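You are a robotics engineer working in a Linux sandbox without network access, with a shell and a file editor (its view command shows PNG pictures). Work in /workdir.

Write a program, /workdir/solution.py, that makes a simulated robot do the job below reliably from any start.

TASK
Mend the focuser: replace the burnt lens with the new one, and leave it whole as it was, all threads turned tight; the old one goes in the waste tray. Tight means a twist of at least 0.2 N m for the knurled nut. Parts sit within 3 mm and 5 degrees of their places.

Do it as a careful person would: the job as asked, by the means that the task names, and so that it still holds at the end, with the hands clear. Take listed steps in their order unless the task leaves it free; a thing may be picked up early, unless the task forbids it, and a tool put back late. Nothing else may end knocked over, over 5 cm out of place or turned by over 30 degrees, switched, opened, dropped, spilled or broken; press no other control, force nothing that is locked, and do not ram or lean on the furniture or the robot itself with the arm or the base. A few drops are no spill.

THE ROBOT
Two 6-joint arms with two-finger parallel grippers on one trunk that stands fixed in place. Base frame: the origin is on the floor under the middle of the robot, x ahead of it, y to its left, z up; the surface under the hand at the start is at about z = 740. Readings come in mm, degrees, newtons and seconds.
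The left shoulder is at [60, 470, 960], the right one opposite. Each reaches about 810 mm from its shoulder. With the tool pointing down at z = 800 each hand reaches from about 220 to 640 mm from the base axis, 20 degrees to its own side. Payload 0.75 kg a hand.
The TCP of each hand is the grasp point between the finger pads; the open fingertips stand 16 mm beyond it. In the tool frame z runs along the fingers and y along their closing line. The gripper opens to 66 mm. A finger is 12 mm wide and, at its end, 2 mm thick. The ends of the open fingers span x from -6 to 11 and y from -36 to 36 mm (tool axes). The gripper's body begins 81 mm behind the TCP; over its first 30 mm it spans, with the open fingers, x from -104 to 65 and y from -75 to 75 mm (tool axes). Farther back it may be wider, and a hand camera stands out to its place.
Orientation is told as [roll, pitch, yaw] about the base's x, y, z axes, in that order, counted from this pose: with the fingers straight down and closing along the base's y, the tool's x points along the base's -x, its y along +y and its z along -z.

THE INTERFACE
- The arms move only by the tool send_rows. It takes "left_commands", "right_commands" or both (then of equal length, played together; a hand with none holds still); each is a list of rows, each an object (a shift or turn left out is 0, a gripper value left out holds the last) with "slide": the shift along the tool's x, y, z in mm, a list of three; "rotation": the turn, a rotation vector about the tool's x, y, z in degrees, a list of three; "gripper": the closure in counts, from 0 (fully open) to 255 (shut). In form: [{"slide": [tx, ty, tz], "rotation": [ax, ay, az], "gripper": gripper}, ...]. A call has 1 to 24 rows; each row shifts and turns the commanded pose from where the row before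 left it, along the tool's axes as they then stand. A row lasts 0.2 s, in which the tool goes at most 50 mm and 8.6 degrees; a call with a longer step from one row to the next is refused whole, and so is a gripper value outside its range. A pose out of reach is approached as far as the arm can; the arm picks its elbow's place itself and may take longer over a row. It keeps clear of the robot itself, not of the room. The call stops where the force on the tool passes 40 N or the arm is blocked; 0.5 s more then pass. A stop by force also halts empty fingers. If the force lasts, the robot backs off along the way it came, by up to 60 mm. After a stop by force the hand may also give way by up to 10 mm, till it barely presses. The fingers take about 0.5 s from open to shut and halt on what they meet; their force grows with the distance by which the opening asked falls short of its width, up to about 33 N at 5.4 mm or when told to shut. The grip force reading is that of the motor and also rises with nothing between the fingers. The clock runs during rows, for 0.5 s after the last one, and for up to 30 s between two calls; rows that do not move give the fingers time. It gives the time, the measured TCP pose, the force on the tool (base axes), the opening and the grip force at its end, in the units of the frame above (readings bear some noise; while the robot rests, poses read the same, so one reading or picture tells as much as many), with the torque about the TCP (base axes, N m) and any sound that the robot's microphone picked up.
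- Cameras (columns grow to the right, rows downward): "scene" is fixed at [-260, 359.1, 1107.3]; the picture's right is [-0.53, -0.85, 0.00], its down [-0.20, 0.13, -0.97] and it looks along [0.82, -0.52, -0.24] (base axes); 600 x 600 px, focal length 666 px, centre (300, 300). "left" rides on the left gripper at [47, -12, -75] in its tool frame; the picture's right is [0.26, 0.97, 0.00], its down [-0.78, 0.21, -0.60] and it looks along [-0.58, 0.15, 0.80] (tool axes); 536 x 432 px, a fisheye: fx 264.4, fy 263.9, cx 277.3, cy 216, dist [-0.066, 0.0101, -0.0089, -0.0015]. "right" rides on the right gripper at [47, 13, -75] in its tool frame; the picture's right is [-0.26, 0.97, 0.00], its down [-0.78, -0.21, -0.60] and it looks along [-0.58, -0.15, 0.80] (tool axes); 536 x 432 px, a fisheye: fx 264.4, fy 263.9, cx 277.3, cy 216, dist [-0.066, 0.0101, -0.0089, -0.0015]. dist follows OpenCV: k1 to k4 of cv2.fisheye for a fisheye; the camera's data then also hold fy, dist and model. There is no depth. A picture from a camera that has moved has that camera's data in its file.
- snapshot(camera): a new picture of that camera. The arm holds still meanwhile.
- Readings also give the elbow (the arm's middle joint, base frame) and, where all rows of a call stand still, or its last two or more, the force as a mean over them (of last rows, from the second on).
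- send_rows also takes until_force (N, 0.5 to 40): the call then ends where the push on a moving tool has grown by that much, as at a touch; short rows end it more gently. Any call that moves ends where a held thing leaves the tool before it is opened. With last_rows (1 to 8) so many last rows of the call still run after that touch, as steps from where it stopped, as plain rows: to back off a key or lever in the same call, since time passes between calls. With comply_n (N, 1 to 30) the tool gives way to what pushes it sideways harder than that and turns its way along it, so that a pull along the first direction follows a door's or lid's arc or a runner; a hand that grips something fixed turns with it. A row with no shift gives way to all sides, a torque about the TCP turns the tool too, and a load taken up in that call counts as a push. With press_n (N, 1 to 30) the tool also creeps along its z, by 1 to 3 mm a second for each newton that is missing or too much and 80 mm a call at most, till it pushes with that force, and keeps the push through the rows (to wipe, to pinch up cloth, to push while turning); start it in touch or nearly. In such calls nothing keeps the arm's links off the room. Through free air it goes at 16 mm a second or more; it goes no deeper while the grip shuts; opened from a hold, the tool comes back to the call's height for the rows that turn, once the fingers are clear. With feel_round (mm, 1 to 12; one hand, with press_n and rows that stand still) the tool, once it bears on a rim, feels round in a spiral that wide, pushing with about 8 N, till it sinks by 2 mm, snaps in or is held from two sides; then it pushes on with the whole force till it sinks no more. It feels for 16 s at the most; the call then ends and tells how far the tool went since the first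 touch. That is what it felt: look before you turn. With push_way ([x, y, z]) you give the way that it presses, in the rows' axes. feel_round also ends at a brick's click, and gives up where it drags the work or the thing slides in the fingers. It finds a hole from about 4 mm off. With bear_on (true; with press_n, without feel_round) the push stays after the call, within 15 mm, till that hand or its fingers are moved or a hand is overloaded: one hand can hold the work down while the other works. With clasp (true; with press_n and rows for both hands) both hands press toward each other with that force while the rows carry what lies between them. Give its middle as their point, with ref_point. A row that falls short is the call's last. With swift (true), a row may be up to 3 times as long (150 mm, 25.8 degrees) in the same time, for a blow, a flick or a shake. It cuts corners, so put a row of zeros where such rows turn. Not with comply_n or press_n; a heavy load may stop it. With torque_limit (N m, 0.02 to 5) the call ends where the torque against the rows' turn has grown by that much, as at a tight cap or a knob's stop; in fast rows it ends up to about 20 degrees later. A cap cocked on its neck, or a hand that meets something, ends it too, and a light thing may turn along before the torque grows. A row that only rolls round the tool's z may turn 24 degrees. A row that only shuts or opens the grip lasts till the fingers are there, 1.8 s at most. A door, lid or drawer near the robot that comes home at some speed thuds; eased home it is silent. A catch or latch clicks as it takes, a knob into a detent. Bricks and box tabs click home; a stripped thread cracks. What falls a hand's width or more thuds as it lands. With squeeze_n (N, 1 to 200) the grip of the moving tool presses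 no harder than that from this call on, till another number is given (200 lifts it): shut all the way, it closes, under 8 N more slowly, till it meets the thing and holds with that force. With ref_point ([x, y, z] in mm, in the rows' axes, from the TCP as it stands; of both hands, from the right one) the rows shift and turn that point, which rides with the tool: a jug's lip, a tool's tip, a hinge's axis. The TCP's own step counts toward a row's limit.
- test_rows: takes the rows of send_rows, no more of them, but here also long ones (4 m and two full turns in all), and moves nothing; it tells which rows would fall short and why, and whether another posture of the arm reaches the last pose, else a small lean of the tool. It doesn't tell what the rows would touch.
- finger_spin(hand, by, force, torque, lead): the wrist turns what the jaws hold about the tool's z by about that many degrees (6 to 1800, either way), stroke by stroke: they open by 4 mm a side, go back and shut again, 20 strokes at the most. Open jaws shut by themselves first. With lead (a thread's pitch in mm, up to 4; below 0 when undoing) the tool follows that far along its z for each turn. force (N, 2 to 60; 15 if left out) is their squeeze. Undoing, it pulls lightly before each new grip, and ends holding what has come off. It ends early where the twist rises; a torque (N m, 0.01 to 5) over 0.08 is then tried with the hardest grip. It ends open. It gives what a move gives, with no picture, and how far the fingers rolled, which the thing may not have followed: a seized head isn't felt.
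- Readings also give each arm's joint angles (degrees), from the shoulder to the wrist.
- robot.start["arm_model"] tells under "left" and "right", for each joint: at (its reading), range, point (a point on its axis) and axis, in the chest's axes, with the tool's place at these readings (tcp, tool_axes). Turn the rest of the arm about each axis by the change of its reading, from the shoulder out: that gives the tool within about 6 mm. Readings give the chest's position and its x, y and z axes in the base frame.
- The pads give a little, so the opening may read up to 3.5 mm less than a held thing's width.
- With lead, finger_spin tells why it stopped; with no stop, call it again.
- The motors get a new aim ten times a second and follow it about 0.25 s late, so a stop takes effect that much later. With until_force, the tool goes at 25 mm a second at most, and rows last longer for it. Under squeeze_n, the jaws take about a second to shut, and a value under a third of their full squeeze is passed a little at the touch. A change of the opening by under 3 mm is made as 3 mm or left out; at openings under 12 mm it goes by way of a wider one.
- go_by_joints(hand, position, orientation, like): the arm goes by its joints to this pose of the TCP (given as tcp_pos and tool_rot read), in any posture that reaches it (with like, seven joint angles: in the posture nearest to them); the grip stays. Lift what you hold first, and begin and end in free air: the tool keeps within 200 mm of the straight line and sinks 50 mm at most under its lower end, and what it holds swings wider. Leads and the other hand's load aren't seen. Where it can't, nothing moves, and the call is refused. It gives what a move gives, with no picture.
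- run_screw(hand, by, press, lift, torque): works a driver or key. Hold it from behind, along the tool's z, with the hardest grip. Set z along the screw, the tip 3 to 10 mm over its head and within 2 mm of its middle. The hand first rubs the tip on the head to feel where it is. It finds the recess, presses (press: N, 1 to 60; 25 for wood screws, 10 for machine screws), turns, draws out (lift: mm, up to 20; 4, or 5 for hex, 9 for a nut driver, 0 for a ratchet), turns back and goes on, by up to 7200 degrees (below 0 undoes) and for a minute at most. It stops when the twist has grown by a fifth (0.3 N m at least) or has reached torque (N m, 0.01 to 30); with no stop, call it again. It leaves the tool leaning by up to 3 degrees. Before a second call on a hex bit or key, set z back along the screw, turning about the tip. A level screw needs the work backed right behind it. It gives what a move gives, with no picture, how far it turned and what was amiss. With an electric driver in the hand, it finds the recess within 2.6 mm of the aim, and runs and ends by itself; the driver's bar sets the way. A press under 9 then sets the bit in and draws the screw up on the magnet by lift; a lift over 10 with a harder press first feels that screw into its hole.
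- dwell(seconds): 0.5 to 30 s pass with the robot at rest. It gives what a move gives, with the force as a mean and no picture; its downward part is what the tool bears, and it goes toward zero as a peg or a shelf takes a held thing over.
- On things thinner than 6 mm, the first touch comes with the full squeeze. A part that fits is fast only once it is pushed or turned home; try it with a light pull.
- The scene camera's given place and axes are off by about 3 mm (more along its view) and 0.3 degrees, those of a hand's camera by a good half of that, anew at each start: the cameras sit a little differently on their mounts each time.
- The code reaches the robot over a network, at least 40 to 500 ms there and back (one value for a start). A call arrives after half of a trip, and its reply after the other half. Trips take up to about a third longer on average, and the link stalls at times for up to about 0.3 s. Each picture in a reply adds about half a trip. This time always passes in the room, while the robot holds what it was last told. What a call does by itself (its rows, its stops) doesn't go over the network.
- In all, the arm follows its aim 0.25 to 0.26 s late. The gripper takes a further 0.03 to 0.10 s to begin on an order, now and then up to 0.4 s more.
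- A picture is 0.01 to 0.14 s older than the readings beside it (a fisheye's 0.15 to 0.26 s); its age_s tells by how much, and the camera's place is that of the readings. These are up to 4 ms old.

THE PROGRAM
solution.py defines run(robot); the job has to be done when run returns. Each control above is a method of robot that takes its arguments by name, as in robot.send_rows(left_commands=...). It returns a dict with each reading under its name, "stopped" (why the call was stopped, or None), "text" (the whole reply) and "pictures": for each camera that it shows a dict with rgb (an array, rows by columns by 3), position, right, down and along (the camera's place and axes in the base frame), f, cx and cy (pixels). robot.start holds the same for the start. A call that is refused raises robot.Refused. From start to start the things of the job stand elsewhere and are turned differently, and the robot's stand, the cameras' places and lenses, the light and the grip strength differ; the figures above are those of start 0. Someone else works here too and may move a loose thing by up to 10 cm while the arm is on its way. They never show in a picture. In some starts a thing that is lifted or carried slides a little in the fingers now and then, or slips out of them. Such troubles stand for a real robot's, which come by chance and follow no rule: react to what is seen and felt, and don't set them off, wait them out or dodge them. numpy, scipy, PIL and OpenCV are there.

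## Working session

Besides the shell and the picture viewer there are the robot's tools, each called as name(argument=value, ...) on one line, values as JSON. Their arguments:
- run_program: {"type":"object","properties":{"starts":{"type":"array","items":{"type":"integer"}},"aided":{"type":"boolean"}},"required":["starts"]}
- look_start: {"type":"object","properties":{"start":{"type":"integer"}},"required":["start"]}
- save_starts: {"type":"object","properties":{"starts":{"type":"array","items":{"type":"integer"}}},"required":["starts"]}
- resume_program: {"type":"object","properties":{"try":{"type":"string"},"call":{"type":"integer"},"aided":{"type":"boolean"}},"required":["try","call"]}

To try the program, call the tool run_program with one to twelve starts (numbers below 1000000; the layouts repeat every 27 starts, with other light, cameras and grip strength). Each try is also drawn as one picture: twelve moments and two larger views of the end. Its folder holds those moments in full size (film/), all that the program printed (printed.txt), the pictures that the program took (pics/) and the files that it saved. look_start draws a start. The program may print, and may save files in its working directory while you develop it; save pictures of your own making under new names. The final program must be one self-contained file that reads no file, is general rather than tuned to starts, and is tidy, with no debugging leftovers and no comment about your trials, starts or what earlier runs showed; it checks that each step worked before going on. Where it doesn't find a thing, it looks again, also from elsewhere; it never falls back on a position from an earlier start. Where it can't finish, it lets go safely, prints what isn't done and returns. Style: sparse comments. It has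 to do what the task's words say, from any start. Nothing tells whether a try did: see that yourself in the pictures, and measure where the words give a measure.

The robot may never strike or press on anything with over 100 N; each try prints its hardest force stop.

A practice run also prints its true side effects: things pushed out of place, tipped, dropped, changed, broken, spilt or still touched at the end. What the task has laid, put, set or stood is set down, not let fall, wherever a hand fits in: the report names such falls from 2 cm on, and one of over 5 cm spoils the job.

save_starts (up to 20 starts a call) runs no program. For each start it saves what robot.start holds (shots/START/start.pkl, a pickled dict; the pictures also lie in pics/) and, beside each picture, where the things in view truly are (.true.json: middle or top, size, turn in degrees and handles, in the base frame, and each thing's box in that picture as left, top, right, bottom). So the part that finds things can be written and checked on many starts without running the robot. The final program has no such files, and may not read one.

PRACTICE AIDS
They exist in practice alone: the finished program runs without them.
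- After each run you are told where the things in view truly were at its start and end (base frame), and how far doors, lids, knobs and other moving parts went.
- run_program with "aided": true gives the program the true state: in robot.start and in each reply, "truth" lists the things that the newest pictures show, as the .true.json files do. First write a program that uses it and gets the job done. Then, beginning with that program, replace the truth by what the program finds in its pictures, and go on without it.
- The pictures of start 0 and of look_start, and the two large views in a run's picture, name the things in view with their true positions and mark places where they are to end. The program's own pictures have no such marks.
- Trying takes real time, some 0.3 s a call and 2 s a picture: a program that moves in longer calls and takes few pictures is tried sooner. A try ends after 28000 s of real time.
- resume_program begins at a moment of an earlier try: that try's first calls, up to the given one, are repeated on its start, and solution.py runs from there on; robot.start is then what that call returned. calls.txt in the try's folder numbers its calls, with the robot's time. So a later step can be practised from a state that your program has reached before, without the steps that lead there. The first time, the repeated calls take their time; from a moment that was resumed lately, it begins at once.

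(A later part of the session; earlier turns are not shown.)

run_program(starts=[16,17,15,1,3,9], aided=true)

```text
start 16: the program ran to its end; ended at 451 s after 73 calls; force stops 0; side effects: lh nozzle is still touched; picture: runs/049_start16/film.png
truly, at the start (base frame, mm): service stand middle [427.0, -105.0, 797.0], turned -12.0 degrees; collimator middle [427.0, -105.0, 766.0], turned -12.0 degrees; spacer block middle [427.0, -105.0, 785.0], turned -12.0 degrees; lens middle [522.0, -95.0, 749.0], turned -58.0 degrees; cover glass middle [427.0, -105.0, 820.0], turned -12.0 degrees; nozzle plate middle [427.0, -105.0, 843.0], turned -12.0 degrees; knurled nut middle [382.0, -96.0, 847.0], turned -12.0 degrees; knurled nut middle [472.0, -114.0, 847.0], turned -12.0 degrees; burnt lens middle [427.0, -105.0, 804.0], turned -12.0 degrees; waste tray top [521.0, 115.0, 744.0], turned 125.0 degrees; waste tray middle [521.0, 115.0, 755.0], turned 125.0 degrees; cylinder barrel middle [245.0, 390.0, 765.0], turned -81.0 degrees
truly, at the end (base frame, mm): service stand middle [413.0, -171.0, 797.0], turned -9.0 degrees; collimator middle [413.0, -171.0, 766.0], turned -9.0 degrees; spacer block middle [413.0, -171.0, 785.0], turned -9.0 degrees; lens middle [508.0, -156.0, 749.0], turned -58.0 degrees; cover glass middle [413.0, -171.0, 820.0], turned -9.0 degrees; nozzle plate middle [413.0, -171.0, 843.0], turned -9.0 degrees; knurled nut middle [368.0, -163.0, 847.0], turned -9.0 degrees; knurled nut middle [458.0, -178.0, 847.0], turned -9.0 degrees; burnt lens middle [413.0, -171.0, 804.0], turned -9.0 degrees; waste tray top [521.0, 115.0, 744.0], turned 125.0 degrees; cylinder barrel middle [245.0, 390.0, 765.0], turned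 -81.0 degrees; waste tray middle [521.0, 115.0, 755.0], turned 125.0 degrees; leaflet middle [794.0, -49.0, 873.0], turned -88.0 degrees
begin S427,-105 y-11 z0 t[0 0] L[91 29 1] y-46 top19 t3
at [S 411,-184 y-10 t2 L 90,31 z4 y-48 t4]
tipped -1 [11  9 -3] 47.4 [S 410,-186 y-10 t15 L 90,27 z23 y-47 t17]
t16 L 91,26 z23 y-47 t17 | t15 L 89,26 z23 y-48 t17 | t15 L 91,25 z23 y-48 t17 | t15 L 91,25 z23 y-48 t16 | t15 L 89,26 z22 y-48 t16 | t15 L 91,26 z22 y-48 t16
down 47.4 [S 408,-188 y-9 t0 L 90,30 z1 y-49 t3]
tipped 1 [-10 -12  -7] 47.4 [S 411,-182 y-9 t7 L 90,30 z7 y-48 t7]
t4 L 89,31 z5 y-49 t5 | t2 L 89,31 z3 y-49 t3 | t2 L 89,29 z3 y-50 t3 | t2 L 91,30 z3 y-49 t3 | t2 L 91,31 z2 y-49 t3 | t2 L 91,30 z2 y-49 t3
down 47.7 [S 413,-171 y-9 t5 L 91,29 z9 y-49 t7]
wall 22:44 1873

start 17: the program ran to its end; ended at 459 s after 97 calls; force stops 0; side effects: none; picture: runs/049_start17/film.png
truly, at the start (base frame, mm): service stand middle [517.0, -183.0, 797.0], turned -23.0 degrees; collimator middle [517.0, -183.0, 766.0], turned -23.0 degrees; spacer block middle [517.0, -183.0, 785.0], turned -23.0 degrees; lens middle [607.0, -190.0, 750.0], turned -68.0 degrees; cover glass middle [516.0, -183.0, 820.0], turned -23.0 degrees; nozzle plate middle [516.0, -183.0, 844.0], turned -23.0 degrees; knurled nut middle [474.0, -165.0, 847.0], turned -23.0 degrees; knurled nut middle [559.0, -201.0, 847.0], turned -23.0 degrees; burnt lens middle [516.0, -183.0, 804.0], turned -23.0 degrees; waste tray top [510.0, 180.0, 744.0], turned -90.0 degrees; cylinder barrel middle [245.0, 240.0, 765.0], turned -81.0 degrees; waste tray middle [510.0, 180.0, 755.0], turned -90.0 degrees
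truly, at the end (base frame, mm): service stand middle [431.0, -225.0, 797.0], turned -18.0 degrees; collimator middle [431.0, -225.0, 766.0], turned -18.0 degrees; spacer block middle [431.0, -225.0, 785.0], turned -18.0 degrees; lens middle [526.0, -223.0, 749.0], turned -64.0 degrees; cover glass middle [431.0, -225.0, 820.0], turned -18.0 degrees; nozzle plate middle [431.0, -225.0, 843.0], turned -18.0 degrees; knurled nut middle [387.0, -211.0, 847.0], turned -18.0 degrees; knurled nut middle [475.0, -239.0, 847.0], turned -18.0 degrees; burnt lens middle [431.0, -225.0, 804.0], turned -18.0 degrees; waste tray top [510.0, 180.0, 744.0], turned -90.0 degrees; cylinder barrel middle [245.0, 240.0, 765.0], turned -81.0 degrees; leaflet middle [831.0, -129.0, 873.0], turned -84.0 degrees; waste tray middle [510.0, 180.0, 755.0], turned -90.0 degrees
begin S517,-183 y-23 z0 t[0 0] L[86 29 1] y-44 top21 t5
at [S 431,-222 y-21 t0 L 88,32 z2 y-47 t4]
tipped -1 [ 0  0 -1] 37.1 [S 413,-239 y-20 t0 L 90,32 z2 y-47 t4]
t0 L 90,32 z2 y-46 t4 | t0 L 89,32 z2 y-47 t4 | t0 L 90,32 z2 y-47 t4 | t0 L 90,32 z2 y-47 t4 | t0 L 90,31 z2 y-47 t3 | t0 L 90,32 z2 y-47 t3
down 21.8 [S 431,-225 y-18 t0 L 89,31 z2 y-46 t3]
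tipped 1 [-1  0  6] 21.8 [S 431,-225 y-18 t0 L 89,31 z2 y-46 t3]
t0 L 90,31 z1 y-46 t3 | t0 L 90,31 z1 y-46 t3 | t0 L 90,31 z1 y-46 t3 | t0 L 90,31 z1 y-46 t3 | t0 L 90,31 z1 y-46 t3 | t0 L 90,31 z1 y-46 t3
down 21.8 [S 431,-225 y-18 t0 L 90,31 z1 y-46 t3]
wall 22:44 1963

start 15: the program ran to its end; ended at 430 s after 68 calls; force stops 0; side effects: lh nozzle is still touched; picture: runs/049_start15/film.png
truly, at the start (base frame, mm): service stand middle [496.0, -287.0, 797.0], turned -86.0 degrees; collimator middle [497.0, -287.0, 766.0], turned -86.0 degrees; spacer block middle [496.0, -287.0, 785.0], turned -86.0 degrees; lens middle [566.0, -350.0, 751.0], turned -75.0 degrees; cover glass middle [496.0, -287.0, 820.0], turned -86.0 degrees; nozzle plate middle [496.0, -287.0, 844.0], turned -86.0 degrees; knurled nut middle [492.0, -241.0, 847.0], turned -86.0 degrees; knurled nut middle [499.0, -333.0, 847.0], turned -86.0 degrees; burnt lens middle [496.0, -287.0, 804.0], turned -86.0 degrees; waste tray top [569.0, 13.0, 744.0], turned -95.0 degrees; cylinder barrel middle [345.0, 240.0, 765.0], turned -81.0 degrees; waste tray middle [569.0, 13.0, 755.0], turned -95.0 degrees
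truly, at the end (base frame, mm): service stand middle [467.0, -285.0, 803.0], turned -85.0 degrees; collimator middle [469.0, -286.0, 772.0], turned -85.0 degrees; spacer block middle [468.0, -285.0, 791.0], turned -85.0 degrees; lens middle [541.0, -355.0, 748.0], turned -95.0 degrees; cover glass middle [465.0, -284.0, 826.0], turned -85.0 degrees; nozzle plate middle [463.0, -284.0, 849.0], turned -85.0 degrees; knurled nut middle [459.0, -238.0, 851.0], turned -85.0 degrees; knurled nut middle [467.0, -330.0, 854.0], turned -85.0 degrees; burnt lens middle [466.0, -285.0, 810.0], turned -85.0 degrees; waste tray top [569.0, 13.0, 744.0], turned -95.0 degrees; cylinder barrel middle [345.0, 240.0, 765.0], turned -81.0 degrees; waste tray middle [569.0, 13.0, 755.0], turned -95.0 degrees; leaflet middle [842.0, -161.0, 873.0], turned -71.0 degrees
begin S497,-287 y-86 z0 t[0 1] L[68 65 2] y11 top24 t6
at [S 452,-282 y-86 t2 L 74,65 z5 y-9 t6]
tipped -1 [16  4 -4] 47.5 [S 450,-281 y-87 t16 L 73,59 z33 y-10 t18]
t16 L 74,58 z33 y-10 t18 | t16 L 75,59 z33 y-10 t18 | t16 L 75,59 z32 y-10 t18 | t16 L 74,58 z32 y-10 t18 | t16 L 75,60 z31 y-10 t17 | t15 L 75,59 z31 y-10 t17
down 47.4 [S 446,-282 y-86 t3 L 73,64 z8 y-9 t9]
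tipped 1 [-15  -1  -5] 47.5 [S 452,-283 y-85 t7 L 73,65 z11 y-8 t11]
t6 L 73,66 z11 y-8 t11 | t5 L 73,65 z9 y-10 t10 | t5 L 75,63 z2 y-11 t2 | t5 L 74,63 z2 y-11 t2 | t4 L 74,64 z1 y-10 t1 | t4 L 73,64 z0 y-10 t0
down 48.2 [S 470,-285 y-85 t9 L 75,63 z4 y-10 t5]
wall 22:44 1945

start 1: the program ran to its end; ended at 1105 s after 830 calls; force stops 0; side effects: none; picture: runs/049_start1/film.png
truly, at the start (base frame, mm): service stand middle [525.0, -254.0, 807.0], turned -55.0 degrees; collimator middle [529.0, -253.0, 776.0], turned -55.0 degrees; spacer block middle [527.0, -253.0, 795.0], turned -55.0 degrees; lens middle [585.0, -302.0, 748.0], turned -68.0 degrees; cover glass middle [522.0, -254.0, 830.0], turned -55.0 degrees; nozzle plate middle [519.0, -255.0, 853.0], turned -55.0 degrees; knurled nut middle [492.0, -217.0, 854.0], turned -55.0 degrees; knurled nut middle [544.0, -293.0, 859.0], turned -55.0 degrees; burnt lens middle [524.0, -254.0, 814.0], turned -55.0 degrees; waste tray top [410.0, -64.0, 744.0], turned -178.0 degrees; waste tray middle [410.0, -64.0, 755.0], turned -178.0 degrees; cylinder barrel middle [245.0, 240.0, 765.0], turned -81.0 degrees
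truly, at the end (base frame, mm): service stand middle [531.0, -251.0, 797.0], turned -55.0 degrees; collimator middle [531.0, -251.0, 766.0], turned -55.0 degrees; spacer block middle [531.0, -251.0, 785.0], turned -55.0 degrees; lens middle [532.0, -251.0, 804.0], turned -55.0 degrees; cover glass middle [531.0, -251.0, 820.0], turned -54.0 degrees; nozzle plate middle [530.0, -251.0, 843.0], turned -55.0 degrees; knurled nut middle [504.0, -214.0, 847.0], turned -58.0 degrees; knurled nut middle [557.0, -289.0, 847.0], turned -44.0 degrees; burnt lens middle [413.0, -67.0, 752.0], turned -178.0 degrees; waste tray top [410.0, -64.0, 744.0], turned -178.0 degrees; cylinder barrel middle [245.0, 240.0, 765.0], turned -81.0 degrees
7 [ -72 -105] 1.1 [S 456,-302 y-55 t0 L 74,106 z0 y-13 t0] 82.9
The focuser is mended.
wall 22:44 1478

start 3: the program ran to its end; ended at 1236 s after 866 calls; force stops 0; side effects: none; picture: runs/049_start3/film.png
truly, at the start (base frame, mm): service stand middle [493.0, -136.0, 804.0], turned -16.0 degrees; collimator middle [491.0, -140.0, 773.0], turned -16.0 degrees; spacer block middle [492.0, -138.0, 792.0], turned -16.0 degrees; lens middle [515.0, -236.0, 748.0], turned -59.0 degrees; cover glass middle [493.0, -133.0, 827.0], turned -16.0 degrees; nozzle plate middle [494.0, -130.0, 850.0], turned -16.0 degrees; knurled nut middle [450.0, -116.0, 854.0], turned -16.0 degrees; knurled nut middle [539.0, -142.0, 854.0], turned -16.0 degrees; burnt lens middle [493.0, -135.0, 811.0], turned -16.0 degrees; waste tray top [572.0, 118.0, 744.0], turned -39.0 degrees; waste tray middle [572.0, 118.0, 755.0], turned -39.0 degrees; cylinder barrel middle [295.0, 390.0, 765.0], turned -81.0 degrees
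truly, at the end (base frame, mm): service stand middle [489.0, -143.0, 797.0], turned -14.0 degrees; collimator middle [489.0, -142.0, 766.0], turned -14.0 degrees; spacer block middle [489.0, -142.0, 785.0], turned -14.0 degrees; lens middle [489.0, -142.0, 804.0], turned -14.0 degrees; cover glass middle [489.0, -142.0, 820.0], turned -14.0 degrees; nozzle plate middle [490.0, -142.0, 843.0], turned -14.0 degrees; knurled nut middle [445.0, -131.0, 847.0], turned -8.0 degrees; knurled nut middle [534.0, -154.0, 847.0], turned -5.0 degrees; burnt lens middle [584.0, 105.0, 752.0], turned 140.0 degrees; waste tray top [572.0, 118.0, 744.0], turned -39.0 degrees; cylinder barrel middle [295.0, 390.0, 765.0], turned -81.0 degrees
7 [-38 149] 1.7 [S 521,-83 y-16 t0 L 36,-149 z0 y-43 t0] 87.3
The focuser is mended.
wall 22:44 1605

start 9: the program ran to its end; ended at 1201 s after 860 calls; force stops 0; side effects: none; picture: runs/049_start9/film.png
truly, at the start (base frame, mm): service stand middle [465.0, -44.0, 797.0], turned -138.0 degrees; collimator middle [465.0, -44.0, 766.0], turned -138.0 degrees; spacer block middle [465.0, -44.0, 785.0], turned -138.0 degrees; lens middle [383.0, -102.0, 751.0], turned -96.0 degrees; cover glass middle [466.0, -44.0, 820.0], turned -138.0 degrees; nozzle plate middle [466.0, -44.0, 844.0], turned -138.0 degrees; knurled nut middle [500.0, -13.0, 847.0], turned -138.0 degrees; knurled nut middle [432.0, -75.0, 848.0], turned -138.0 degrees; burnt lens middle [466.0, -44.0, 804.0], turned -138.0 degrees; waste tray top [501.0, 202.0, 744.0], turned -20.0 degrees; waste tray middle [501.0, 202.0, 755.0], turned -20.0 degrees
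truly, at the end (base frame, mm): service stand middle [463.0, -47.0, 797.0], turned -138.0 degrees; collimator middle [463.0, -47.0, 766.0], turned -138.0 degrees; spacer block middle [463.0, -47.0, 785.0], turned -138.0 degrees; lens middle [463.0, -46.0, 804.0], turned -138.0 degrees; cover glass middle [463.0, -47.0, 820.0], turned -138.0 degrees; nozzle plate middle [463.0, -47.0, 843.0], turned -138.0 degrees; knurled nut middle [497.0, -16.0, 847.0], turned -135.0 degrees; knurled nut middle [429.0, -78.0, 847.0], turned -132.0 degrees; burnt lens middle [498.0, 206.0, 752.0], turned -19.0 degrees; waste tray top [501.0, 202.0, 744.0], turned -20.0 degrees; waste tray middle [501.0, 202.0, 755.0], turned -20.0 degrees
7 [-137   13] 0.4 [S 388,-125 y-137 t0 L 134,-14 z7 y36 t8] 155.6
6 [-147   10] 0.4 [S 378,-137 y-138 t0 L 147,-9 z0 y46 t0] 186.9
The focuser is mended.
wall 22:44 1913
```

```bash
cd /workdir; grep -l "mended\|Not done" runs/*/printed.txt | wc -l; for f in $(grep -l "mended\|Not done" runs/*/printed.txt); do echo "$f: $(grep -c TROUBLE $f) $(grep 'TROUBLE\|Not done' $f | head -3 | cut -c1-70 | tr '\n' '|')"; done; grep -h "slipped\|slid \|thud" runs/*/notes.txt | cut -c1-150 | head -30
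```

```text
10
runs/033_start104/printed.txt: 0 
runs/033_start105/printed.txt: 0 
runs/033_start107/printed.txt: 5 TROUBLE the burnt slipped out of the fingers|TROUBLE a place is out of reach|TROUBLE the burnt lens could not be picked up|
runs/033_start85/printed.txt: 0 
runs/033_start91/printed.txt: 0 
runs/033_start94/printed.txt: 0 
runs/046_start110/printed.txt: 0 
runs/049_start1/printed.txt: 0 
runs/049_start3/printed.txt: 0 
runs/049_start9/printed.txt: 0 
714/102    ! ['heard: thud', 'stopped in row 12 (left hand): the held thing left the tool; the commanded pose is now the measured one']
714/102 TROUBLE the burnt slipped out of the fingers
```

```bash
cd /workdir; cat dev/vis.py; cat tools/build.py | head -120; cat tools/wrap.sh tools/n.sh
```

```text
import cv2
import numpy as np
from scipy.spatial import ConvexHull
from scipy.spatial.transform import Rotation

def expm(v): return Rotation.from_rotvec(v).as_matrix()
def logm(R): return Rotation.from_matrix(R).as_rotvec()
def pose(p=(0,0,0),R=None):
    T=np.eye(4); T[:3,3]=p
    if R is not None: T[:3,:3]=R
    return T
def inv(T): return pose(-T[:3,:3].T@T[:3,3],T[:3,:3].T)
def app(T,P): return np.asarray(P,float)@T[:3,:3].T+T[:3,3]
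def rz(a): return expm([0,0,np.radians(a)])
def unit(v): return v/np.maximum(np.linalg.norm(v,axis=-1,keepdims=True),1e-9)
def ortho(R):
    u,_,v=np.linalg.svd(R); return u@v

class View:
    def __init__(s,pic):
        s.rgb=pic['rgb']; s.h,s.w=s.rgb.shape[:2]
        s.f=np.array([pic['f'],pic.get('fy',pic['f'])]); s.c=np.array([pic['cx'],pic['cy']])-0.5
        s.k=np.array(pic['dist']) if 'dist' in pic else None
        s.T=pose(pic['position'],ortho(np.array([pic['right'],pic['down'],pic['along']]).T))
        s.img=cv2.GaussianBlur(s.rgb.astype(np.float32),(0,0),0.7)
    def bend(s,t):
        q=t*t; return t*(1+q*(s.k[0]+q*(s.k[1]+q*(s.k[2]+q*s.k[3]))))
    def project(s,P):
        if s.k is None: return P[...,:2]/np.maximum(P[...,2:],1e-6)*s.f+s.c
        r=np.maximum(np.hypot(P[...,0],P[...,1]),1e-9)
        t=np.minimum(np.arctan2(r,P[...,2]),1.35)
        return P[...,:2]*(s.bend(t)/r)[...,None]*s.f+s.c
    def rays(s,uv):
        m=(np.asarray(uv,float)-s.c)/s.f
        if s.k is None: return unit(np.concatenate([m,np.ones_like(m[...,:1])],-1))
        r=np.maximum(np.linalg.norm(m,axis=-1),1e-9)
        g=np.linspace(0,1.35,400); t=np.interp(r,s.bend(g),g)
        return np.concatenate([m*(np.sin(t)/r)[...,None],np.cos(t)[...,None]],-1)
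    def inside(s,uv,m=3):
        ok=(uv[...,0]>m)&(uv[...,0]<s.w-1-m)&(uv[...,1]>m)&(uv[...,1]<s.h-1-m)
        return ok if s.k is None else ok&(np.linalg.norm(uv-s.c,axis=-1)<264-m)
    def sample(s,uv,img=None):
        uv=np.asarray(uv,np.float32); sh=uv.shape[:-1]
        uv=uv.reshape(sh[0],-1,2)
        return cv2.remap(s.img if img is None else img,uv,None,cv2.INTER_LINEAR,borderMode=cv2.BORDER_REPLICATE).reshape(sh+(-1,))

class Solid:
    """Convex solid between two rings of points; top and side have a colour each."""
    def __init__(s,lo,hi,top,side,step=3.0,weight=1.0,rims=(1,1),upright=True):
        s.top,s.side=np.array(top,float),np.array(side,float); s.weight=weight
        n=len(lo); nx=np.roll(np.arange(n),-1); mid=(lo.mean(0)+hi.mean(0))/2
        N=unit(np.cross(lo[nx]-lo+hi[nx]-hi,hi-lo+hi[nx]-lo[nx]))
        N*=np.sign(((lo-mid)*N).sum(1))[:,None]
        N=np.vstack([N,[0,0,-1],[0,0,1]])
        s.N=N; s.D=(np.vstack([lo,hi])@N.T).max(0)
        s.mid=mid; s.rad=np.linalg.norm(np.vstack([lo,hi])-mid,axis=1).max()
        E=[]
        for i in range(n):
            if rims[0]: E.append((lo[i],lo[nx[i]],i,n,True))
            if rims[1]: E.append((hi[i],hi[nx[i]],i,n+1,True))
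            if upright: E.append((lo[i],hi[i],i,i-1 if i else n-1,False))
        P,T,F,S,L=[],[],[],[],[]
        for a,b,fa,fb,rim in E:
            l=np.linalg.norm(b-a); k=max(1,int(round(l/step)))
            for u in (np.arange(k)+.5)/k:
                P.append(a+(b-a)*u);T.append((b-a)/max(l,1e-9));F.append((fa,fb));S.append(rim);L.append(l/k)
        s.P,s.Tn,s.F,s.rim,s.len=np.array(P).reshape(-1,3),np.array(T).reshape(-1,3),np.array(F,int).reshape(-1,2),np.array(S,bool),np.array(L)
    def edges(s,eye):
        front=(s.N@eye-s.D>0)[s.F]
        return np.flatnonzero((front[:,0]!=front[:,1])|(front[:,0]&front[:,1]&s.rim))
    def hit(s,eye,d):
        t=np.full(len(d),np.inf); face=np.zeros(len(d),int)
        m=s.mid-eye; along=d@m
        i=np.flatnonzero((m@m-along**2<s.rad**2)&(along>-s.rad))
        if len(i):
            den=d[i]@s.N.T; den[np.abs(den)<1e-9]=1e-9
            q=(s.D-s.N@eye)/den
            qin=np.where(den<0,q,-np.inf); f=qin.argmax(1); tin=qin.max(1)
            ok=(tin<np.where(den>0,q,np.inf).min(1))&(tin>0)
            t[i[ok]]=tin[ok]; face[i[ok]]=f[ok]
        return t,face

def ring(xy,z): return np.c_[xy,np.full(len(xy),float(z))]
def circle(r,x=0,y=0,n=24):
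    a=(np.arange(n)+.5)*2*np.pi/n; r=r/np.cos(np.pi/n)
    return np.c_[x+r*np.cos(a),y+r*np.sin(a)]
def prism(xy,z0,z1,top,side,**kw): return Solid(ring(xy,z0),ring(xy,z1),top,side,**kw)
def box(hx,hy): return np.array([[hx,hy],[-hx,hy],[-hx,-hy],[hx,-hy]],float)
def outline(r,fx,fy):
    c=np.array([46.,0]); v=np.array([fx,fy])-c
    a=np.arctan2(v[1],v[0])-np.arccos(r/np.linalg.norm(v))
    t=np.linspace(-a,a,11)
    half=np.vstack([[fx,-fy],c+r*1.005*np.c_[np.cos(t),np.sin(t)],[fx,fy]])
    return np.vstack([half,-half])

TABLE=np.array([178.,182,188])
def cast(scene,d):
    """scene: (solids, pose in the camera) pairs. Gives depth, colour and owner along each ray."""
    depth=np.full(len(d),np.inf); col=np.tile(TABLE,(len(d),1)); who=np.full(len(d),-1)
    for k,(solids,T) in enumerate(scene):
        eye=inv(T)[:3,3]; dl=d@T[:3,:3]
        for so in solids:
            t,f=so.hit(eye,dl); m=t<depth
            if m.any():
                depth[m]=t[m]; who[m]=k
                col[m]=np.where((f[m]==len(so.N)-1)[:,None],so.top,so.side)
    return depth,col,who

def edge_points(view,solids,T,others=(),blind=(),gap=2.0,contrast=28):
    eye=inv(T)[:3,3]
    idx=[so.edges(eye) for so in solids]
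    P=np.vstack([so.P[i] for so,i in zip(solids,idx)]); Tn=np.vstack([so.Tn[i] for so,i in zip(solids,idx)])
    W=np.concatenate([so.weight*so.len[i] for so,i in zip(solids,idx)])
    ids=np.concatenate([np.c_[np.full(len(i),k),i] for k,i in enumerate(idx)])
    Pc=app(T,P); uv=view.project(Pc); t=(view.project(app(T,P+.1*Tn))-uv)/.1
    W=np.minimum(W*np.linalg.norm(t,axis=1)/4,2); n=unit(t)[:,::-1]*[1,-1]
    r=np.linalg.norm(Pc,axis=1); scene=[(solids,T)]+list(others)
    k=np.flatnonzero(view.inside(uv,6)&(W>0.02))
    k=k[cast(scene,Pc[k]/r[k,None])[0]>r[k]-1.0]
    side=[view.rays(uv[k]+sg*gap*n[k]) for sg in (-1,1)]
    a,b=[cast(scene,d)[1] for d in side]
    ok=np.linalg.norm(b-a,axis=1)>contrast
    if blind:
        for sg in (-1,1):
            ok&=cast(blind,view.rays(uv[k]+sg*3*n[k]))[2]<0
    k=k[ok]
    return dict(P=P[k],uv=uv[k],n=n[k],w=W[k],a=a[ok],b=b[ok],ids=ids[k])

def find_edges(view,e,reach):
    s=np.arange(-reach-1.5,reach+1.51,.5)
    prof=view.sample(e['uv'][:,None]+s[None,:,None]*e['n'][:,None])
    dc=e['b']-e['a']; g=np.einsum('nsc,nc->ns',prof[:,4:]-prof[:,:-4],unit(dc)); s=s[2:-2]
    peak=(g[:,1:-1]>=g[:,:-2])&(g[:,1:-1]>g[:,2:])
    cap=.45*np.linalg.norm(dc,axis=1)[:,None]
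    sc=np.where(peak,np.minimum(g[:,1:-1],cap)*np.exp(-.5*(s[1:-1]/reach)**2)+.05*g[:,1:-1],-1)
    i=sc.argmax(1)+1; r=np.arange(len(i)); g0,g1,g2=g[r,i-1],g[r,i],g[r,i+1]
    off=s[i]+.25*(g0-g2)/np.minimum(g0-2*g1+g2,-1e-6)
    good=(sc.max(1)>0)&(g1>np.maximum(7,.2*cap[:,0]))
    return np.where(good,off,0),good*np.clip(g1/35,0,1)

def nudge(T,x): return T@pose(x[:3],expm(x[3:6]))
def fit(view,solids,T,others=(),blind=(),prior=None,reaches=(8,5,3,2.5,2.5)):
    """Edge fit of a pose in the camera. prior: (pose, six sigmas in the object's axes)."""
    for reach in reaches:
        e=edge_points(view,solids,T,others,blind)
        if len(e['P'])<8: return T,0.,None
        off,q=find_edges(view,e,reach)
        target=(e['uv']*e['n']).sum(1)+off
        pol=np.clip((e['b']-e['a']).sum(1)/150,-1,1); bias=0.
        res=lambda T:(view.project(app(T,e['P']))*e['n']).sum(1)-target
        for it in range(4):
            r0=res(T); J=np.array([(res(nudge(T,np.eye(6)[j]*1e-3))-r0)/1e-3 for j in range(6)]+[pol]).T
            r=r0+bias*pol
            c=max(.5,reach/(2+it*1.5)); w=e['w']*q/(1+(r/c)**2)**2
            H=(J.T*w)@J; b=(J.T*w)@r
            H[6,6]+=1/.3**2; b[6]+=bias/.3**2
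            D=inv(prior[0])@T if prior else np.eye(4); sg=np.array(prior[1] if prior else [100]*3+[1]*3,float)
            H[:6,:6]+=np.diag(1/sg**2); b[:6]+=np.r_[D[:3,3],logm(D[:3,:3])]/sg**2
            x=-np.linalg.solve(H,b); T=nudge(T,x); bias+=x[6]
    r=res(T)+bias*pol
    e.update(r=r,q=q,target=target,pol=pol,bias=bias,cov=np.linalg.inv(H)[:6,:6],wr=w)
    return T,float((e['w']*(q>0)*(np.abs(r)<1)).sum()/e['w'].sum()),e

def shift_search(view,solids,T,others=(),blind=(),span=40,top=1):
    """Turns the line of sight so that the model's edges meet those of the picture."""
    e=edge_points(view,solids,T,others,blind)
    if len(e['P'])<8: return [T]
    k=slice(None,None,max(1,len(e['P'])//250))
    img=cv2.GaussianBlur(view.img,(0,0),1.5)
    g=np.arange(-span,span+1,2.); S=np.stack(np.meshgrid(g,g),-1).reshape(-1,2)
    uv=e['uv'][k][:,None]+S; n=e['n'][k][:,None]*2.5; dc=(e['b']-e['a'])[k]
    d=np.einsum('nsc,nc->ns',view.sample(uv+n,img)-view.sample(uv-n,img),unit(dc))
    sc=(np.clip(d/(.5*np.linalg.norm(dc,axis=1)[:,None]),-.5,1)*e['w'][k][:,None]).sum(0)
    c=e['uv'].mean(0); out=[]
    for _ in range(top):
        best=S[sc.argmax()]; sc[np.linalg.norm(S-best,axis=1)<8]=-np.inf
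        out.append(pose(R=expm(np.cross(view.rays(c),view.rays(c+best))))@T)
    return out

def draw(view,es,scale=2,crop=None):
    im=cv2.resize(view.rgb[:,:,::-1],None,fx=scale,fy=scale,interpolation=cv2.INTER_CUBIC)
    im=(255*(im/255.)**.8).astype(np.uint8)
    for e in es:
        if e is None: continue
        for i,uv in enumerate(e['uv']):
            good='r' in e and e['q'][i]>0 and abs(e['r'][i])<1
            cv2.circle(im,tuple(int(round(((v+.5)*scale-.5)*16)) for v in uv),16,(0,200,0) if good else (255,0,255),-1,cv2.LINE_AA,4)
    if crop: im=im[int(crop[1]*scale):int(crop[3]*scale),int(crop[0]*scale):int(crop[2]*scale)]
    return im
"""Joins dev/*.py into one self-contained solution.py, without the debugging hooks."""
import ast,re,io,sys,tokenize
WIDTH=118
PARTS=[('vis','Geometry and edge fitting'),('models','Shapes of the things'),('hand','Arm control'),('seek','Finding things in pictures'),('job','The job')]
HEAD='''"""Mends the focuser: swaps the burnt lens for the new one and puts the old one in the waste tray."""
from collections import namedtuple
from itertools import product

import cv2
import numpy as np
from scipy.optimize import least_squares
from scipy.spatial.transform import Rotation
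'''
class Strip(ast.NodeTransformer):
    def __init__(s): s.method=False
    def visit_Import(s,n): return None
    def visit_ImportFrom(s,n): return None
    def visit_Expr(s,n):
        if isinstance(n.value,ast.Call) and getattr(n.value.func,'id','') in ('note','log_rows','log_look','log_fit'): return None
        return s.generic_visit(n)
    def visit_Call(s,n):
        if getattr(n.func,'id',getattr(n.func,'attr','')) in ('locate','seek'): n.keywords=[k for k in n.keywords if k.arg!='name']
        return s.generic_visit(n)
    def visit_FunctionDef(s,n):
        if n.name=='draw': return None
        drop={'locate':'name','seek':'name','look':'tag'}.get(n.name)
        if drop and n.args.args[-1].arg==drop: n.args.args.pop(); n.args.defaults.pop()
        top=not s.method and bool(n.args.args) and n.args.args[0].arg=='s'
        if top: s.method=True; n.args.args[0].arg='self'
        s.generic_visit(n)
        if top: s.method=False
        return n
    def visit_Name(s,n):
        if s.method and n.id=='s': n.id='self'
        return n
def tokens(text): return [t for t in tokenize.generate_tokens(io.StringIO(text).readline) if t.string.strip()]
def breaks(text):
    """Places where a line may break: (column, depth, cost, column of the enclosing bracket)."""
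    out=[]; stack=[]; T=tokens(text)
    for a,b in zip(T,T[1:]):
        if a.type==tokenize.OP and a.string in '([{': stack.append(a.end[1])
        elif a.type==tokenize.OP and a.string in ')]}': stack.pop()
        spaced=b.start[1]>a.end[1]
        cost={'for':0,'if':.5,'else':.5,'or':1,'and':1.2}.get(b.string) if b.type==tokenize.NAME else None
        if cost is None and a.string==',' and a.type==tokenize.OP: cost=1
        if cost is None and spaced and b.type==tokenize.OP and b.string in ('+','-','&','|','>','<') and a.string not in (',','=','(','[','return'): cost=2.5
        if cost is None and spaced and b.type==tokenize.OP and b.string in ('*','/','@') and a.string not in (',','=','(','['): cost=4
        if cost is not None: out.append((b.start[1],len(stack),cost,stack[-1] if stack else 0))
    return out
def layout(text,pad):
    B=[b for b in breaks(text) if b[1]>0]; n=len(text); hang=pad+(8 if text.endswith(':') else 4)
    best={0:(0,[],{})}
    for col,depth,cost,opener in B+[(n,0,0,0)]:
        options=[]
        for start,(c,lines,shift) in best.items():
            indent=shift.get('next',pad); piece=text[start:col].rstrip()
            if indent+len(piece)>WIDTH: continue
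            where={k:v for k,v in shift.items() if k!='next'}; where.update({k:indent+k-start for k in range(start+1,col+1)})
            nxt=where.get(opener,hang); nxt=nxt if nxt<pad+48 else hang
            if text.endswith(':') and nxt==pad+4: nxt+=4
            where['next']=nxt
            options.append((c+10+depth*3+cost+((WIDTH-indent-len(piece))/WIDTH)**2*(col<n),lines+[' '*indent+piece],where))
        if options: best[col]=min(options,key=lambda o:o[0])
    return best.get(n,(1e9,None))[:2]
def fold(line):
    text=line.strip(); pad=len(line)-len(text)
    if len(line)<=WIDTH: return [line]
    if text.startswith('"""'):
        import textwrap
        return textwrap.wrap(text,WIDTH,initial_indent=' '*pad,subsequent_indent=' '*pad)
    ways=[layout(text,pad)]
    m=re.match(r'((?:el)?if |while |for .*? in )(.*)(:)$',text) or re.match(r'(return |[\w\., \[\]]+ [-+|&*]?= )(.*)()$',text)
    if m:
        c,lines=layout('%s(%s)%s'%m.groups(),pad); ways.append((c+1,lines))
    lines=min(ways,key=lambda w:w[0])[1]
    if lines is None: print('too long:',text); return [line]
    return lines
def bare(line):
    """Drops the brackets that unparse puts round a tuple on the right of = or after return."""
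    m=re.match(r'(\s*(?:return |yield |[\w\., \[\]]+ = ))\((.*)\)$',line)
    if m and len(line)<=WIDTH:
        try:
            if isinstance(ast.parse(m[2],mode='eval').body,ast.Tuple) and not m[2].endswith(',') and m[2]: line=m[1]+m[2]
        except SyntaxError: pass
    m=re.match(r'(\s*)\(([\w\., \[\]]+)\)( = .*)$',line)
    if m: line=''.join(m.groups())
    return re.sub(r'\bfor \(([\w, ]+)\) in',r'for \1 in',line)
out=[HEAD]; want=[]
for part,label in PARTS:
    src=[l for l in open('/workdir/dev/%s.py'%part).read().split('\n') if not l.rstrip().endswith('#dbg')]
    src=[re.sub(r'^(\s*)# (.*)$',lambda m:'%sCOMMENT(%r)'%m.groups(),l) for l in src]
    body=Strip().visit(ast.parse('\n'.join(src))).body; out.append('\n# %s\n'%label); was=False
    for node in body:
        big=isinstance(node,(ast.FunctionDef,ast.ClassDef))
        if node is not body[0] and (big or was): out.append('\n')
        was=big; text=ast.unparse(node); want.append(text)
        for line in text.split('\n'):
            m=re.match(r'(\s*)COMMENT\((.*)\)$',line)
            out+=['%s# %s'%(m[1],ast.literal_eval(m[2]))] if m else fold(bare(line))
    out.append('')
text='\n'.join(out).rstrip()+'\n'
text=re.sub(r'(class .*:\n(?:    """.*"""\n)?)\n(    def )',lambda m:m[1]+('\n' if '"""' in m[1] else '')+m[2],text)
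plain=lambda t:[ast.dump(n) for n in ast.parse(re.sub(r'\s+',' ',t) if 0 else t).body]
squash=lambda L:[re.sub(r'(\\n| )+',' ',x) for x in L]
assert squash(plain(text)[7:])==squash(plain('\n'.join(l for t in want for l in t.split('\n') if 'COMMENT(' not in l)))
tree=ast.parse(text); used={n.id for n in ast.walk(tree) if isinstance(n,ast.Name) and isinstance(n.ctx,ast.Load)}|{n.attr for n in ast.walk(tree) if isinstance(n,ast.Attribute) and isinstance(n.ctx,ast.Load)}
made={n.name for n in ast.walk(tree) if isinstance(n,(ast.FunctionDef,ast.ClassDef))}|{n.id for n in ast.walk(tree) if isinstance(n,ast.Name) and isinstance(n.ctx,ast.Store)}
stored={n.attr for n in ast.walk(tree) if isinstance(n,ast.Attribute) and isinstance(n.ctx,ast.Store)}
args={n.arg for n in ast.walk(tree) if isinstance(n,ast.arg)}|{n.name for n in ast.walk(tree) if isinstance(n,ast.ExceptHandler)}
import builtins,symtable
print('unused:',sorted((made|stored)-used-{'_','run','__init__'}))
env={}; exec(compile(text,'solution','exec'),env)
def check(t):
    for x in t.get_symbols():
        if x.is_global() and x.is_referenced() and x.get_name() not in env and not hasattr(builtins,x.get_name()): print('UNDEFINED',x.get_name(),'in',t.get_name())
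        if t.get_type()=='function' and x.is_local() and not x.is_referenced() and x.get_name() not in ('_','self','.0') and not any(x.get_name() in [y.get_name() for y in c.get_symbols()] for c in t.get_children()) and not t.get_children(): print('  unread',x.get_name(),'in',t.get_name())
    for c in t.get_children(): check(c)
check(symtable.symtable(text,'solution','exec'))
open(sys.argv[1] if len(sys.argv)>1 else '/workdir/solution.py','w').write(text); print(text.count('\n'),'lines')
#!/bin/bash
cat > /workdir/solution.py <<'E'
import sys;sys.path[:0]=['/workdir/dev','/workdir/tmp']
import job
def run(robot):
    try: job.run(robot)
    finally: job.dump()
E
#!/bin/bash
# usage: n.sh run [indent]  notes up to an indent level
for d in /workdir/runs/$1*; do echo "== $d"; grep -vE "^[0-9/]+ {${2:-3},}[a-z]" $d/notes.txt | cut -c1-${3:-190}; done
```

```bash
cd /workdir; grep -n "" runs/033_start107/notes.txt | sed -n '/^[0-9]*:69[0-9]\//,$p' | cut -c1-170 | head -70; tail -5 runs/033_start107/printed.txt | cut -c1-200; grep -n "^71[0-6]" runs/033_start107/calls.txt | cut -c1-200; ls runs/033_start107 runs/033_start107/film
```

```text
342:690/97 tighten [0.   0.39 0.46] 116
343:697/98     see align 0.84 [ 336.92 -163.56  739.62] 162.0 tilt [2.41 0.89] moved [-10.03   1.37  -0.25]
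344:697/98     see align 0.84 [ 336.9  -163.58  739.62] 162.0 tilt [2.42 0.9 ] moved [-0.02 -0.02  0.01]
345:697/98 aligned 0.84 [ 1.94 -5.3   0.27] [ 1.06 -2.17  0.38]
346:699/99     see tray 0.95 [494.33 170.96 728.6 ] 39.1 tilt [-0.08 -0.72] moved [ 11.36   2.74 -11.4 ]
347:699/99     see tray 0.95 [494.34 170.99 728.6 ] 39.1 tilt [-0.05 -0.73] moved [  0.02   0.03 -11.4 ]
348:703/100     see burnt 0.95 [300.9  -29.27 740.71] -178.4 tilt [-0.02  0.01] moved [-0.94 -2.36  0.71]
349:703/100     like 0.91
350:705/101     see burnt 0.94 [301.68 -29.12 740.86] -178.2 tilt [-0.02  0.03] moved [0.78 0.14 0.15]
351:705/101     like 0.91
352:708/101     lower 2.9 [-0.17 -1.22  1.4 ] [-0.1  -0.11  0.12] [-1.9  3.   1.9]
353:709/101     lower 0 [ 0.13 -2.12  1.85] [-0.39 -0.22  0.12] [-3.7  8.1  1.9]
354:710/101 picked burnt [-0.47 -1.12  2.05] 47.3
355:712/102     see held 0.93 [301.48 -26.33 760.57] -177.5 tilt [ 0.26 -0.65] moved [0.52 1.19 0.3 ]
356:714/102    ! ['heard: thud', 'stopped in row 12 (left hand): the held thing left the tool; the commanded pose is now the measured one']
357:714/102 TROUBLE the burnt slipped out of the fingers
358:719/103     see tray 0.75 [493.81 170.6  728.48] 38.7 tilt [-0.31 -0.35] moved [ -0.53  -0.39 -11.52]
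359:719/103     see tray 0.82 [492.64 166.83 737.65] 39.2 tilt [-0.03  0.71] moved [-1.17 -3.76 -2.35]
360:719/103 in tray 0.0
361:719/103 seek burnt 0 False
362:721/104     see burnt 0.87 [403.36  61.17 742.16] 119.6 tilt [-0.19  0.38] moved [-1.64  1.17  2.16]
363:721/104     see burnt 0.87 [403.28  61.25 743.39] 119.6 tilt [-0.28  0.58] moved [-0.08  0.08  1.23]
364:721/104     see burnt 0.25 [423.6   86.47 740.15] 160.8 tilt [-0.02  0.02] moved [-1.4   1.47  0.15]
365:721/104     see burnt 0.25 [423.33  85.86 740.17] 159.9 tilt [-0.03  0.01] moved [-0.26 -0.61  0.02]
366:721/104     see burnt 0.18 [409.96  62.44 740.04] 94.9 tilt [-0.06  0.04] moved [-5.04 -2.56  0.04]
367:721/104     see burnt 0.18 [410.03  60.64 739.95] 96.8 tilt [-0.05  0.09] moved [ 0.07 -1.8  -0.09]
368:721/104 seek burnt 1.7 (array([403.28,  61.25, 743.39]), 120, 1)
369:725/105 spot burnt [375. -45.] -7 seen 1.0 taken 0.0
370:727/106 spot burnt [ 315. -285.] -24 seen 1.0 taken 0.0
371:731/107     see burnt 0.58 [406.09  68.56 743.1 ] 120.0 tilt [-0.   -0.03] moved [ 2.81  7.31 -0.29]
372:731/107     like 0.89
373:733/108     see burnt 0.53 [406.01  68.67 743.24] 120.0 tilt [ 0.06 -0.07] moved [-0.08  0.11  0.15]
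374:733/108     like 0.87
375:735/108     lower 11.9 [ 0.81 -0.57  3.3 ] [ 0.1   0.11 -0.02] [1.9 1.7 0.9]
376:736/108     lower 6.6 [ 1.81 -0.57  0.1 ] [-0.01 -0.18 -0.  ] [3.2 6.  9.1]
377:737/108     lower 4.5 [ 1.71 -0.67 -2.1 ] [-0.01 -0.18 -0.  ] [-1.8 -2.7  4.5]
378:738/108     lower 2.5 [ 1.21 -1.07 -4.1 ] [-0.23 -0.13 -0.02] [-3.5 -4.8  6.8]
379:740/108 missed burnt [-0.39 -0.37 -0.58] 0.0
380:745/109     see burnt 0.5 [404.12  72.06 742.89] 119.7 tilt [0.02 0.02] moved [-1.89  3.39 -0.36]
381:745/109     like 0.91
382:747/110     see burnt 0.55 [404.    71.66 743.18] 119.8 tilt [ 0.06 -0.08] moved [-0.12 -0.4   0.3 ]
383:747/110     like 0.88
384:751/110     lower 10.8 [-1.09 -0.47  1.9 ] [-0.06  0.23  0.03] [-1.5 -3.   1. ]
385:752/110     lower 6.9 [-0.79  0.13  0.3 ] [ 0.02  0.17 -0.07] [4.8 6.8 9. ]
386:753/110     lower 4.6 [-0.99 -0.27 -2.  ] [-0.13  0.3  -0.07] [4.1 4.1 8.7]
387:754/110     lower 2.6 [-1.09 -0.47 -4.  ] [-0.33  0.21  0.18] [ 3.5  5.5 11.9]
388:756/110 missed burnt [-0.39 -0.67 -0.75] 0.0
389:761/111     see burnt 0.54 [404.39  73.33 743.04] 119.5 tilt [-0.03 -0.04] moved [ 0.39  1.67 -0.15]
390:761/111     like 0.9
391:763/112     see burnt 0.56 [403.59  73.31 742.99] 119.6 tilt [ 0.02 -0.03] moved [-0.8  -0.02 -0.05]
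392:763/112     like 0.89
393:771/112     lower 11.8 [-0.4   0.17  0.3 ] [ 0.12 -0.05  0.27] [-1.5 -0.5  1.7]
394:772/112     lower 9.5 [0.7  0.67 1.2 ] [ 0.14 -0.32  0.22] [1.1 1.4 2.2]
395:773/112     lower 6.3 [ 0.6   1.07 -0.7 ] [ 0.21 -0.25  0.24] [-3.2 -3.   4.2]
396:774/112     lower 4.3 [ 0.   -0.13 -2.9 ] [ 0.05 -0.11 -0.25] [-2.6 -4.   5. ]
397:776/112 missed burnt [ 1.4   0.47 -1.14] 0.0
398:781/113     see burnt 0.55 [407.69  74.08 742.91] 118.3 tilt [-0.04 -0.04] moved [ 4.1   0.77 -0.07]
399:781/113     like 0.9
400:783/114     see burnt 0.57 [407.16  73.4  742.7 ] 118.5 tilt [ 0.01 -0.05] moved [-0.53 -0.68 -0.22]
401:783/114     like 0.87
402:783/114 TROUBLE a place is out of reach
403:788/115 spot burnt [375. -45.] -7 seen 1.0 taken 0.0
404:790/116 spot burnt [ 315. -285.] -24 seen 1.0 taken 0.0
405:794/117     see burnt 0.55 [406.54  74.53 742.87] 118.7 tilt [-0.03 -0.03] moved [-0.62  1.13  0.17]
406:794/117     like 0.88
407:796/118     see burnt 0.71 [406.31  74.56 743.19] 118.7 tilt [ 0.18 -0.14] moved [-0.24  0.04  0.32]
408:796/118     like 0.85
409:800/118     lower 11.0 [0.17 0.15 2.4 ] [ 0.34 -0.11 -0.13] [ 0.5 -0.8  1.9]
410:801/118     lower 6.6 [ 0.37 -0.25 -0.8 ] [ 0.22 -0.25 -0.12] [-3.8 -5.4  4. ]
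411:802/118     lower 4.6 [-0.43 -1.95 -2.5 ] [-0.57  0.07 -0.13] [1.4 1.3 5.7]
TROUBLE a place is out of reach
TROUBLE the burnt lens could not be picked up
TROUBLE the burnt lens cannot be taken where it lies
TROUBLE a place is out of reach
Not done: a place is out of reach
710:710 1040.1 s send_rows
711:711 1042.0 s send_rows
712:712 1042.2 s snapshot
713:713 1044.2 s send_rows
714:714 1047.6 s send_rows
715:715 1048.8 s send_rows
716:716 1049.9 s send_rows
runs/033_start107:
calls.txt
film
film.png
log.pkl
notes.txt
pics
printed.txt
solution.py

runs/033_start107/film:
00_0s.png
01_54s.png
02_89s.png
03_155s.png
04_243s.png
05_379s.png
06_526s.png
07_722s.png
08_891s.png
09_1100s.png
10_1285s.png
11_1513s.png
```

View /workdir/runs/033_start107/film.png

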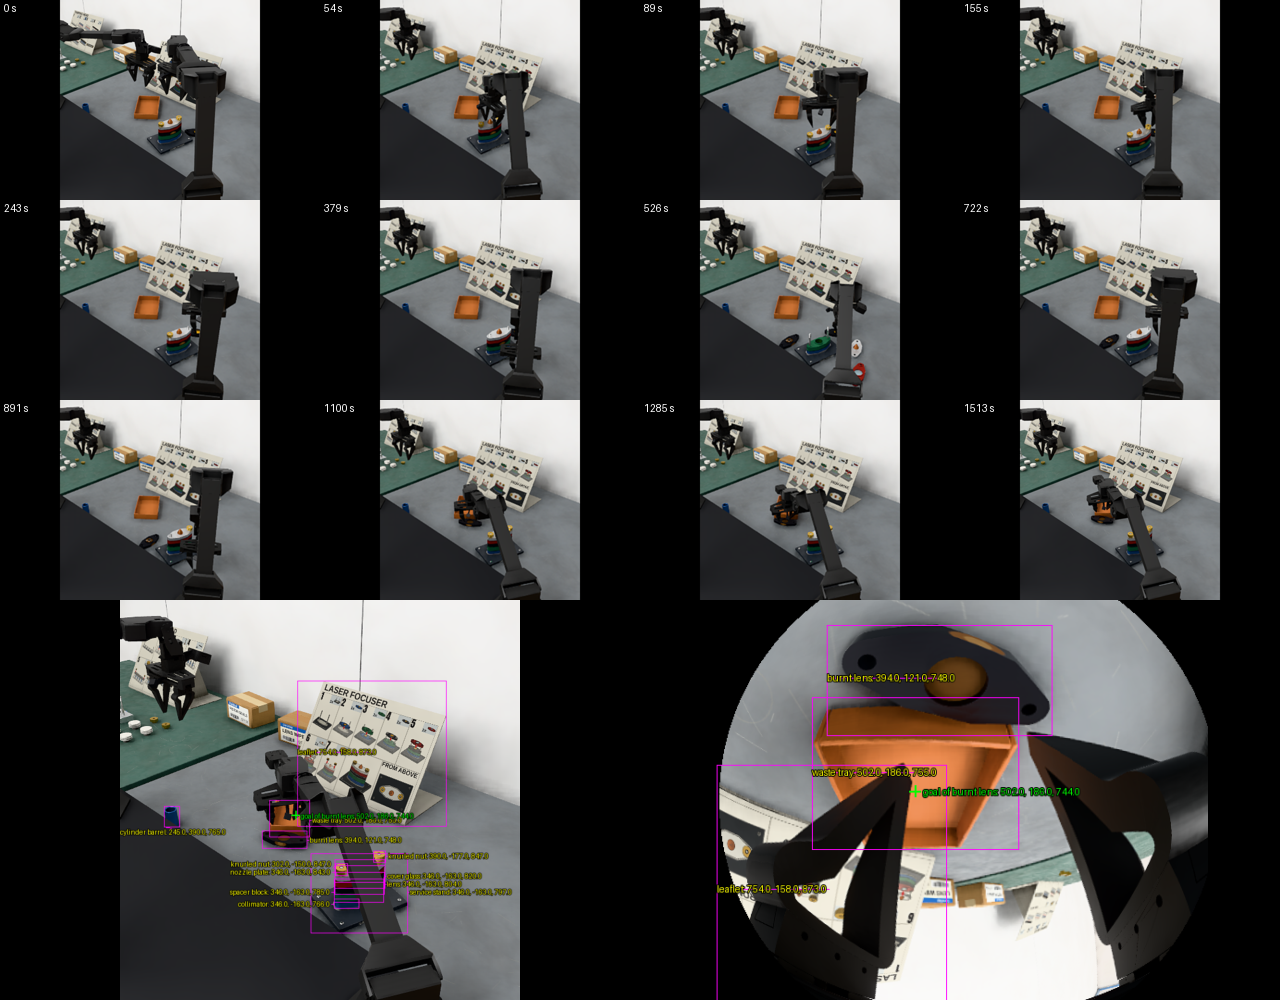

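```bash
cd /workdir; grep -l "left the tool" runs/*/printed.txt runs/*/notes.txt runs/*/calls.txt 2>/dev/null; for d in runs/*; do n=$(wc -l < $d/calls.txt 2>/dev/null); [ "$n" -gt 300 ] && echo -n "$(basename $d):$n "; done; echo; du -sh runs; df -h /workdir | tail -1; grep -h "see held" runs/049*/notes.txt runs/033*/notes.txt | awk '{print $NF, $(NF-1), $(NF-2)}' | tr -d '[]' | awk '{if ($1>2.5||$1<-2.5||$2>2.5||$2<-2.5||$3>2.5||$3<-2.5) print}' | head -20
```

```text
runs/008_start7/printed.txt
runs/015_start0/printed.txt
runs/015_start21/printed.txt
runs/016_start15/printed.txt
runs/018_start0/printed.txt
runs/018_start17/printed.txt
runs/018_start21/printed.txt
runs/020_start25/printed.txt
runs/034_start21/printed.txt
runs/034_start25/printed.txt
runs/034_start9/printed.txt
runs/021_start23/notes.txt
runs/023_start0/notes.txt
runs/023_start17/notes.txt
runs/023_start21/notes.txt
runs/023_start25/notes.txt
runs/025_start21/notes.txt
runs/028_start0/notes.txt
runs/028_start25/notes.txt
runs/028_start5/notes.txt
runs/033_start107/notes.txt
runs/033_start85/notes.txt
runs/034_start21/notes.txt
runs/034_start25/notes.txt
runs/034_start9/notes.txt
runs/036_start0/notes.txt
runs/040_start0/notes.txt
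runs/040_start16/notes.txt
runs/040_start17/notes.txt
runs/040_start21/notes.txt
runs/040_start25/notes.txt
runs/040_start5/notes.txt
runs/048_start0/notes.txt
runs/048_start16/notes.txt
runs/048_start17/notes.txt
runs/048_start21/notes.txt
runs/048_start5/notes.txt
runs/049_start17/notes.txt
013_start7:407 021_start4:589 031_start58:761 031_start62:866 031_start65:789 031_start80:862 033_start104:706 033_start105:878 033_start107:1095 033_start85:799 033_start91:727 033_start94:794 046_start110:829 048_start17:313 048_start21:311 048_start5:318 049_start1:830 049_start3:866 049_start9:860 
4.1G	runs
/dev/vda        252G  5.6G   76G   7% /
-2.79 -0.3 0.19
 0. 0.04
 -0.6 -0.05
 -1.5 0.2
 -0. 0.01
 -0.2 -0.31
 -0.3 0.24
 -0.1 0.04
 0.4 -0.11
 -0.1 -0.04
 0.3 -0.1
 -0.3 -0.28
 -0.4 -0.24
 -0. -0.01
 -0. 0.01
 0.6 -0.2
-5.06 0.05 -0.03
-4.36 -0.03 -0.08
 0.3 1.19
 0.8 0.07bash: runs/002_start1/calls.txt: No such file or directory
bash: [: : integer expected
```

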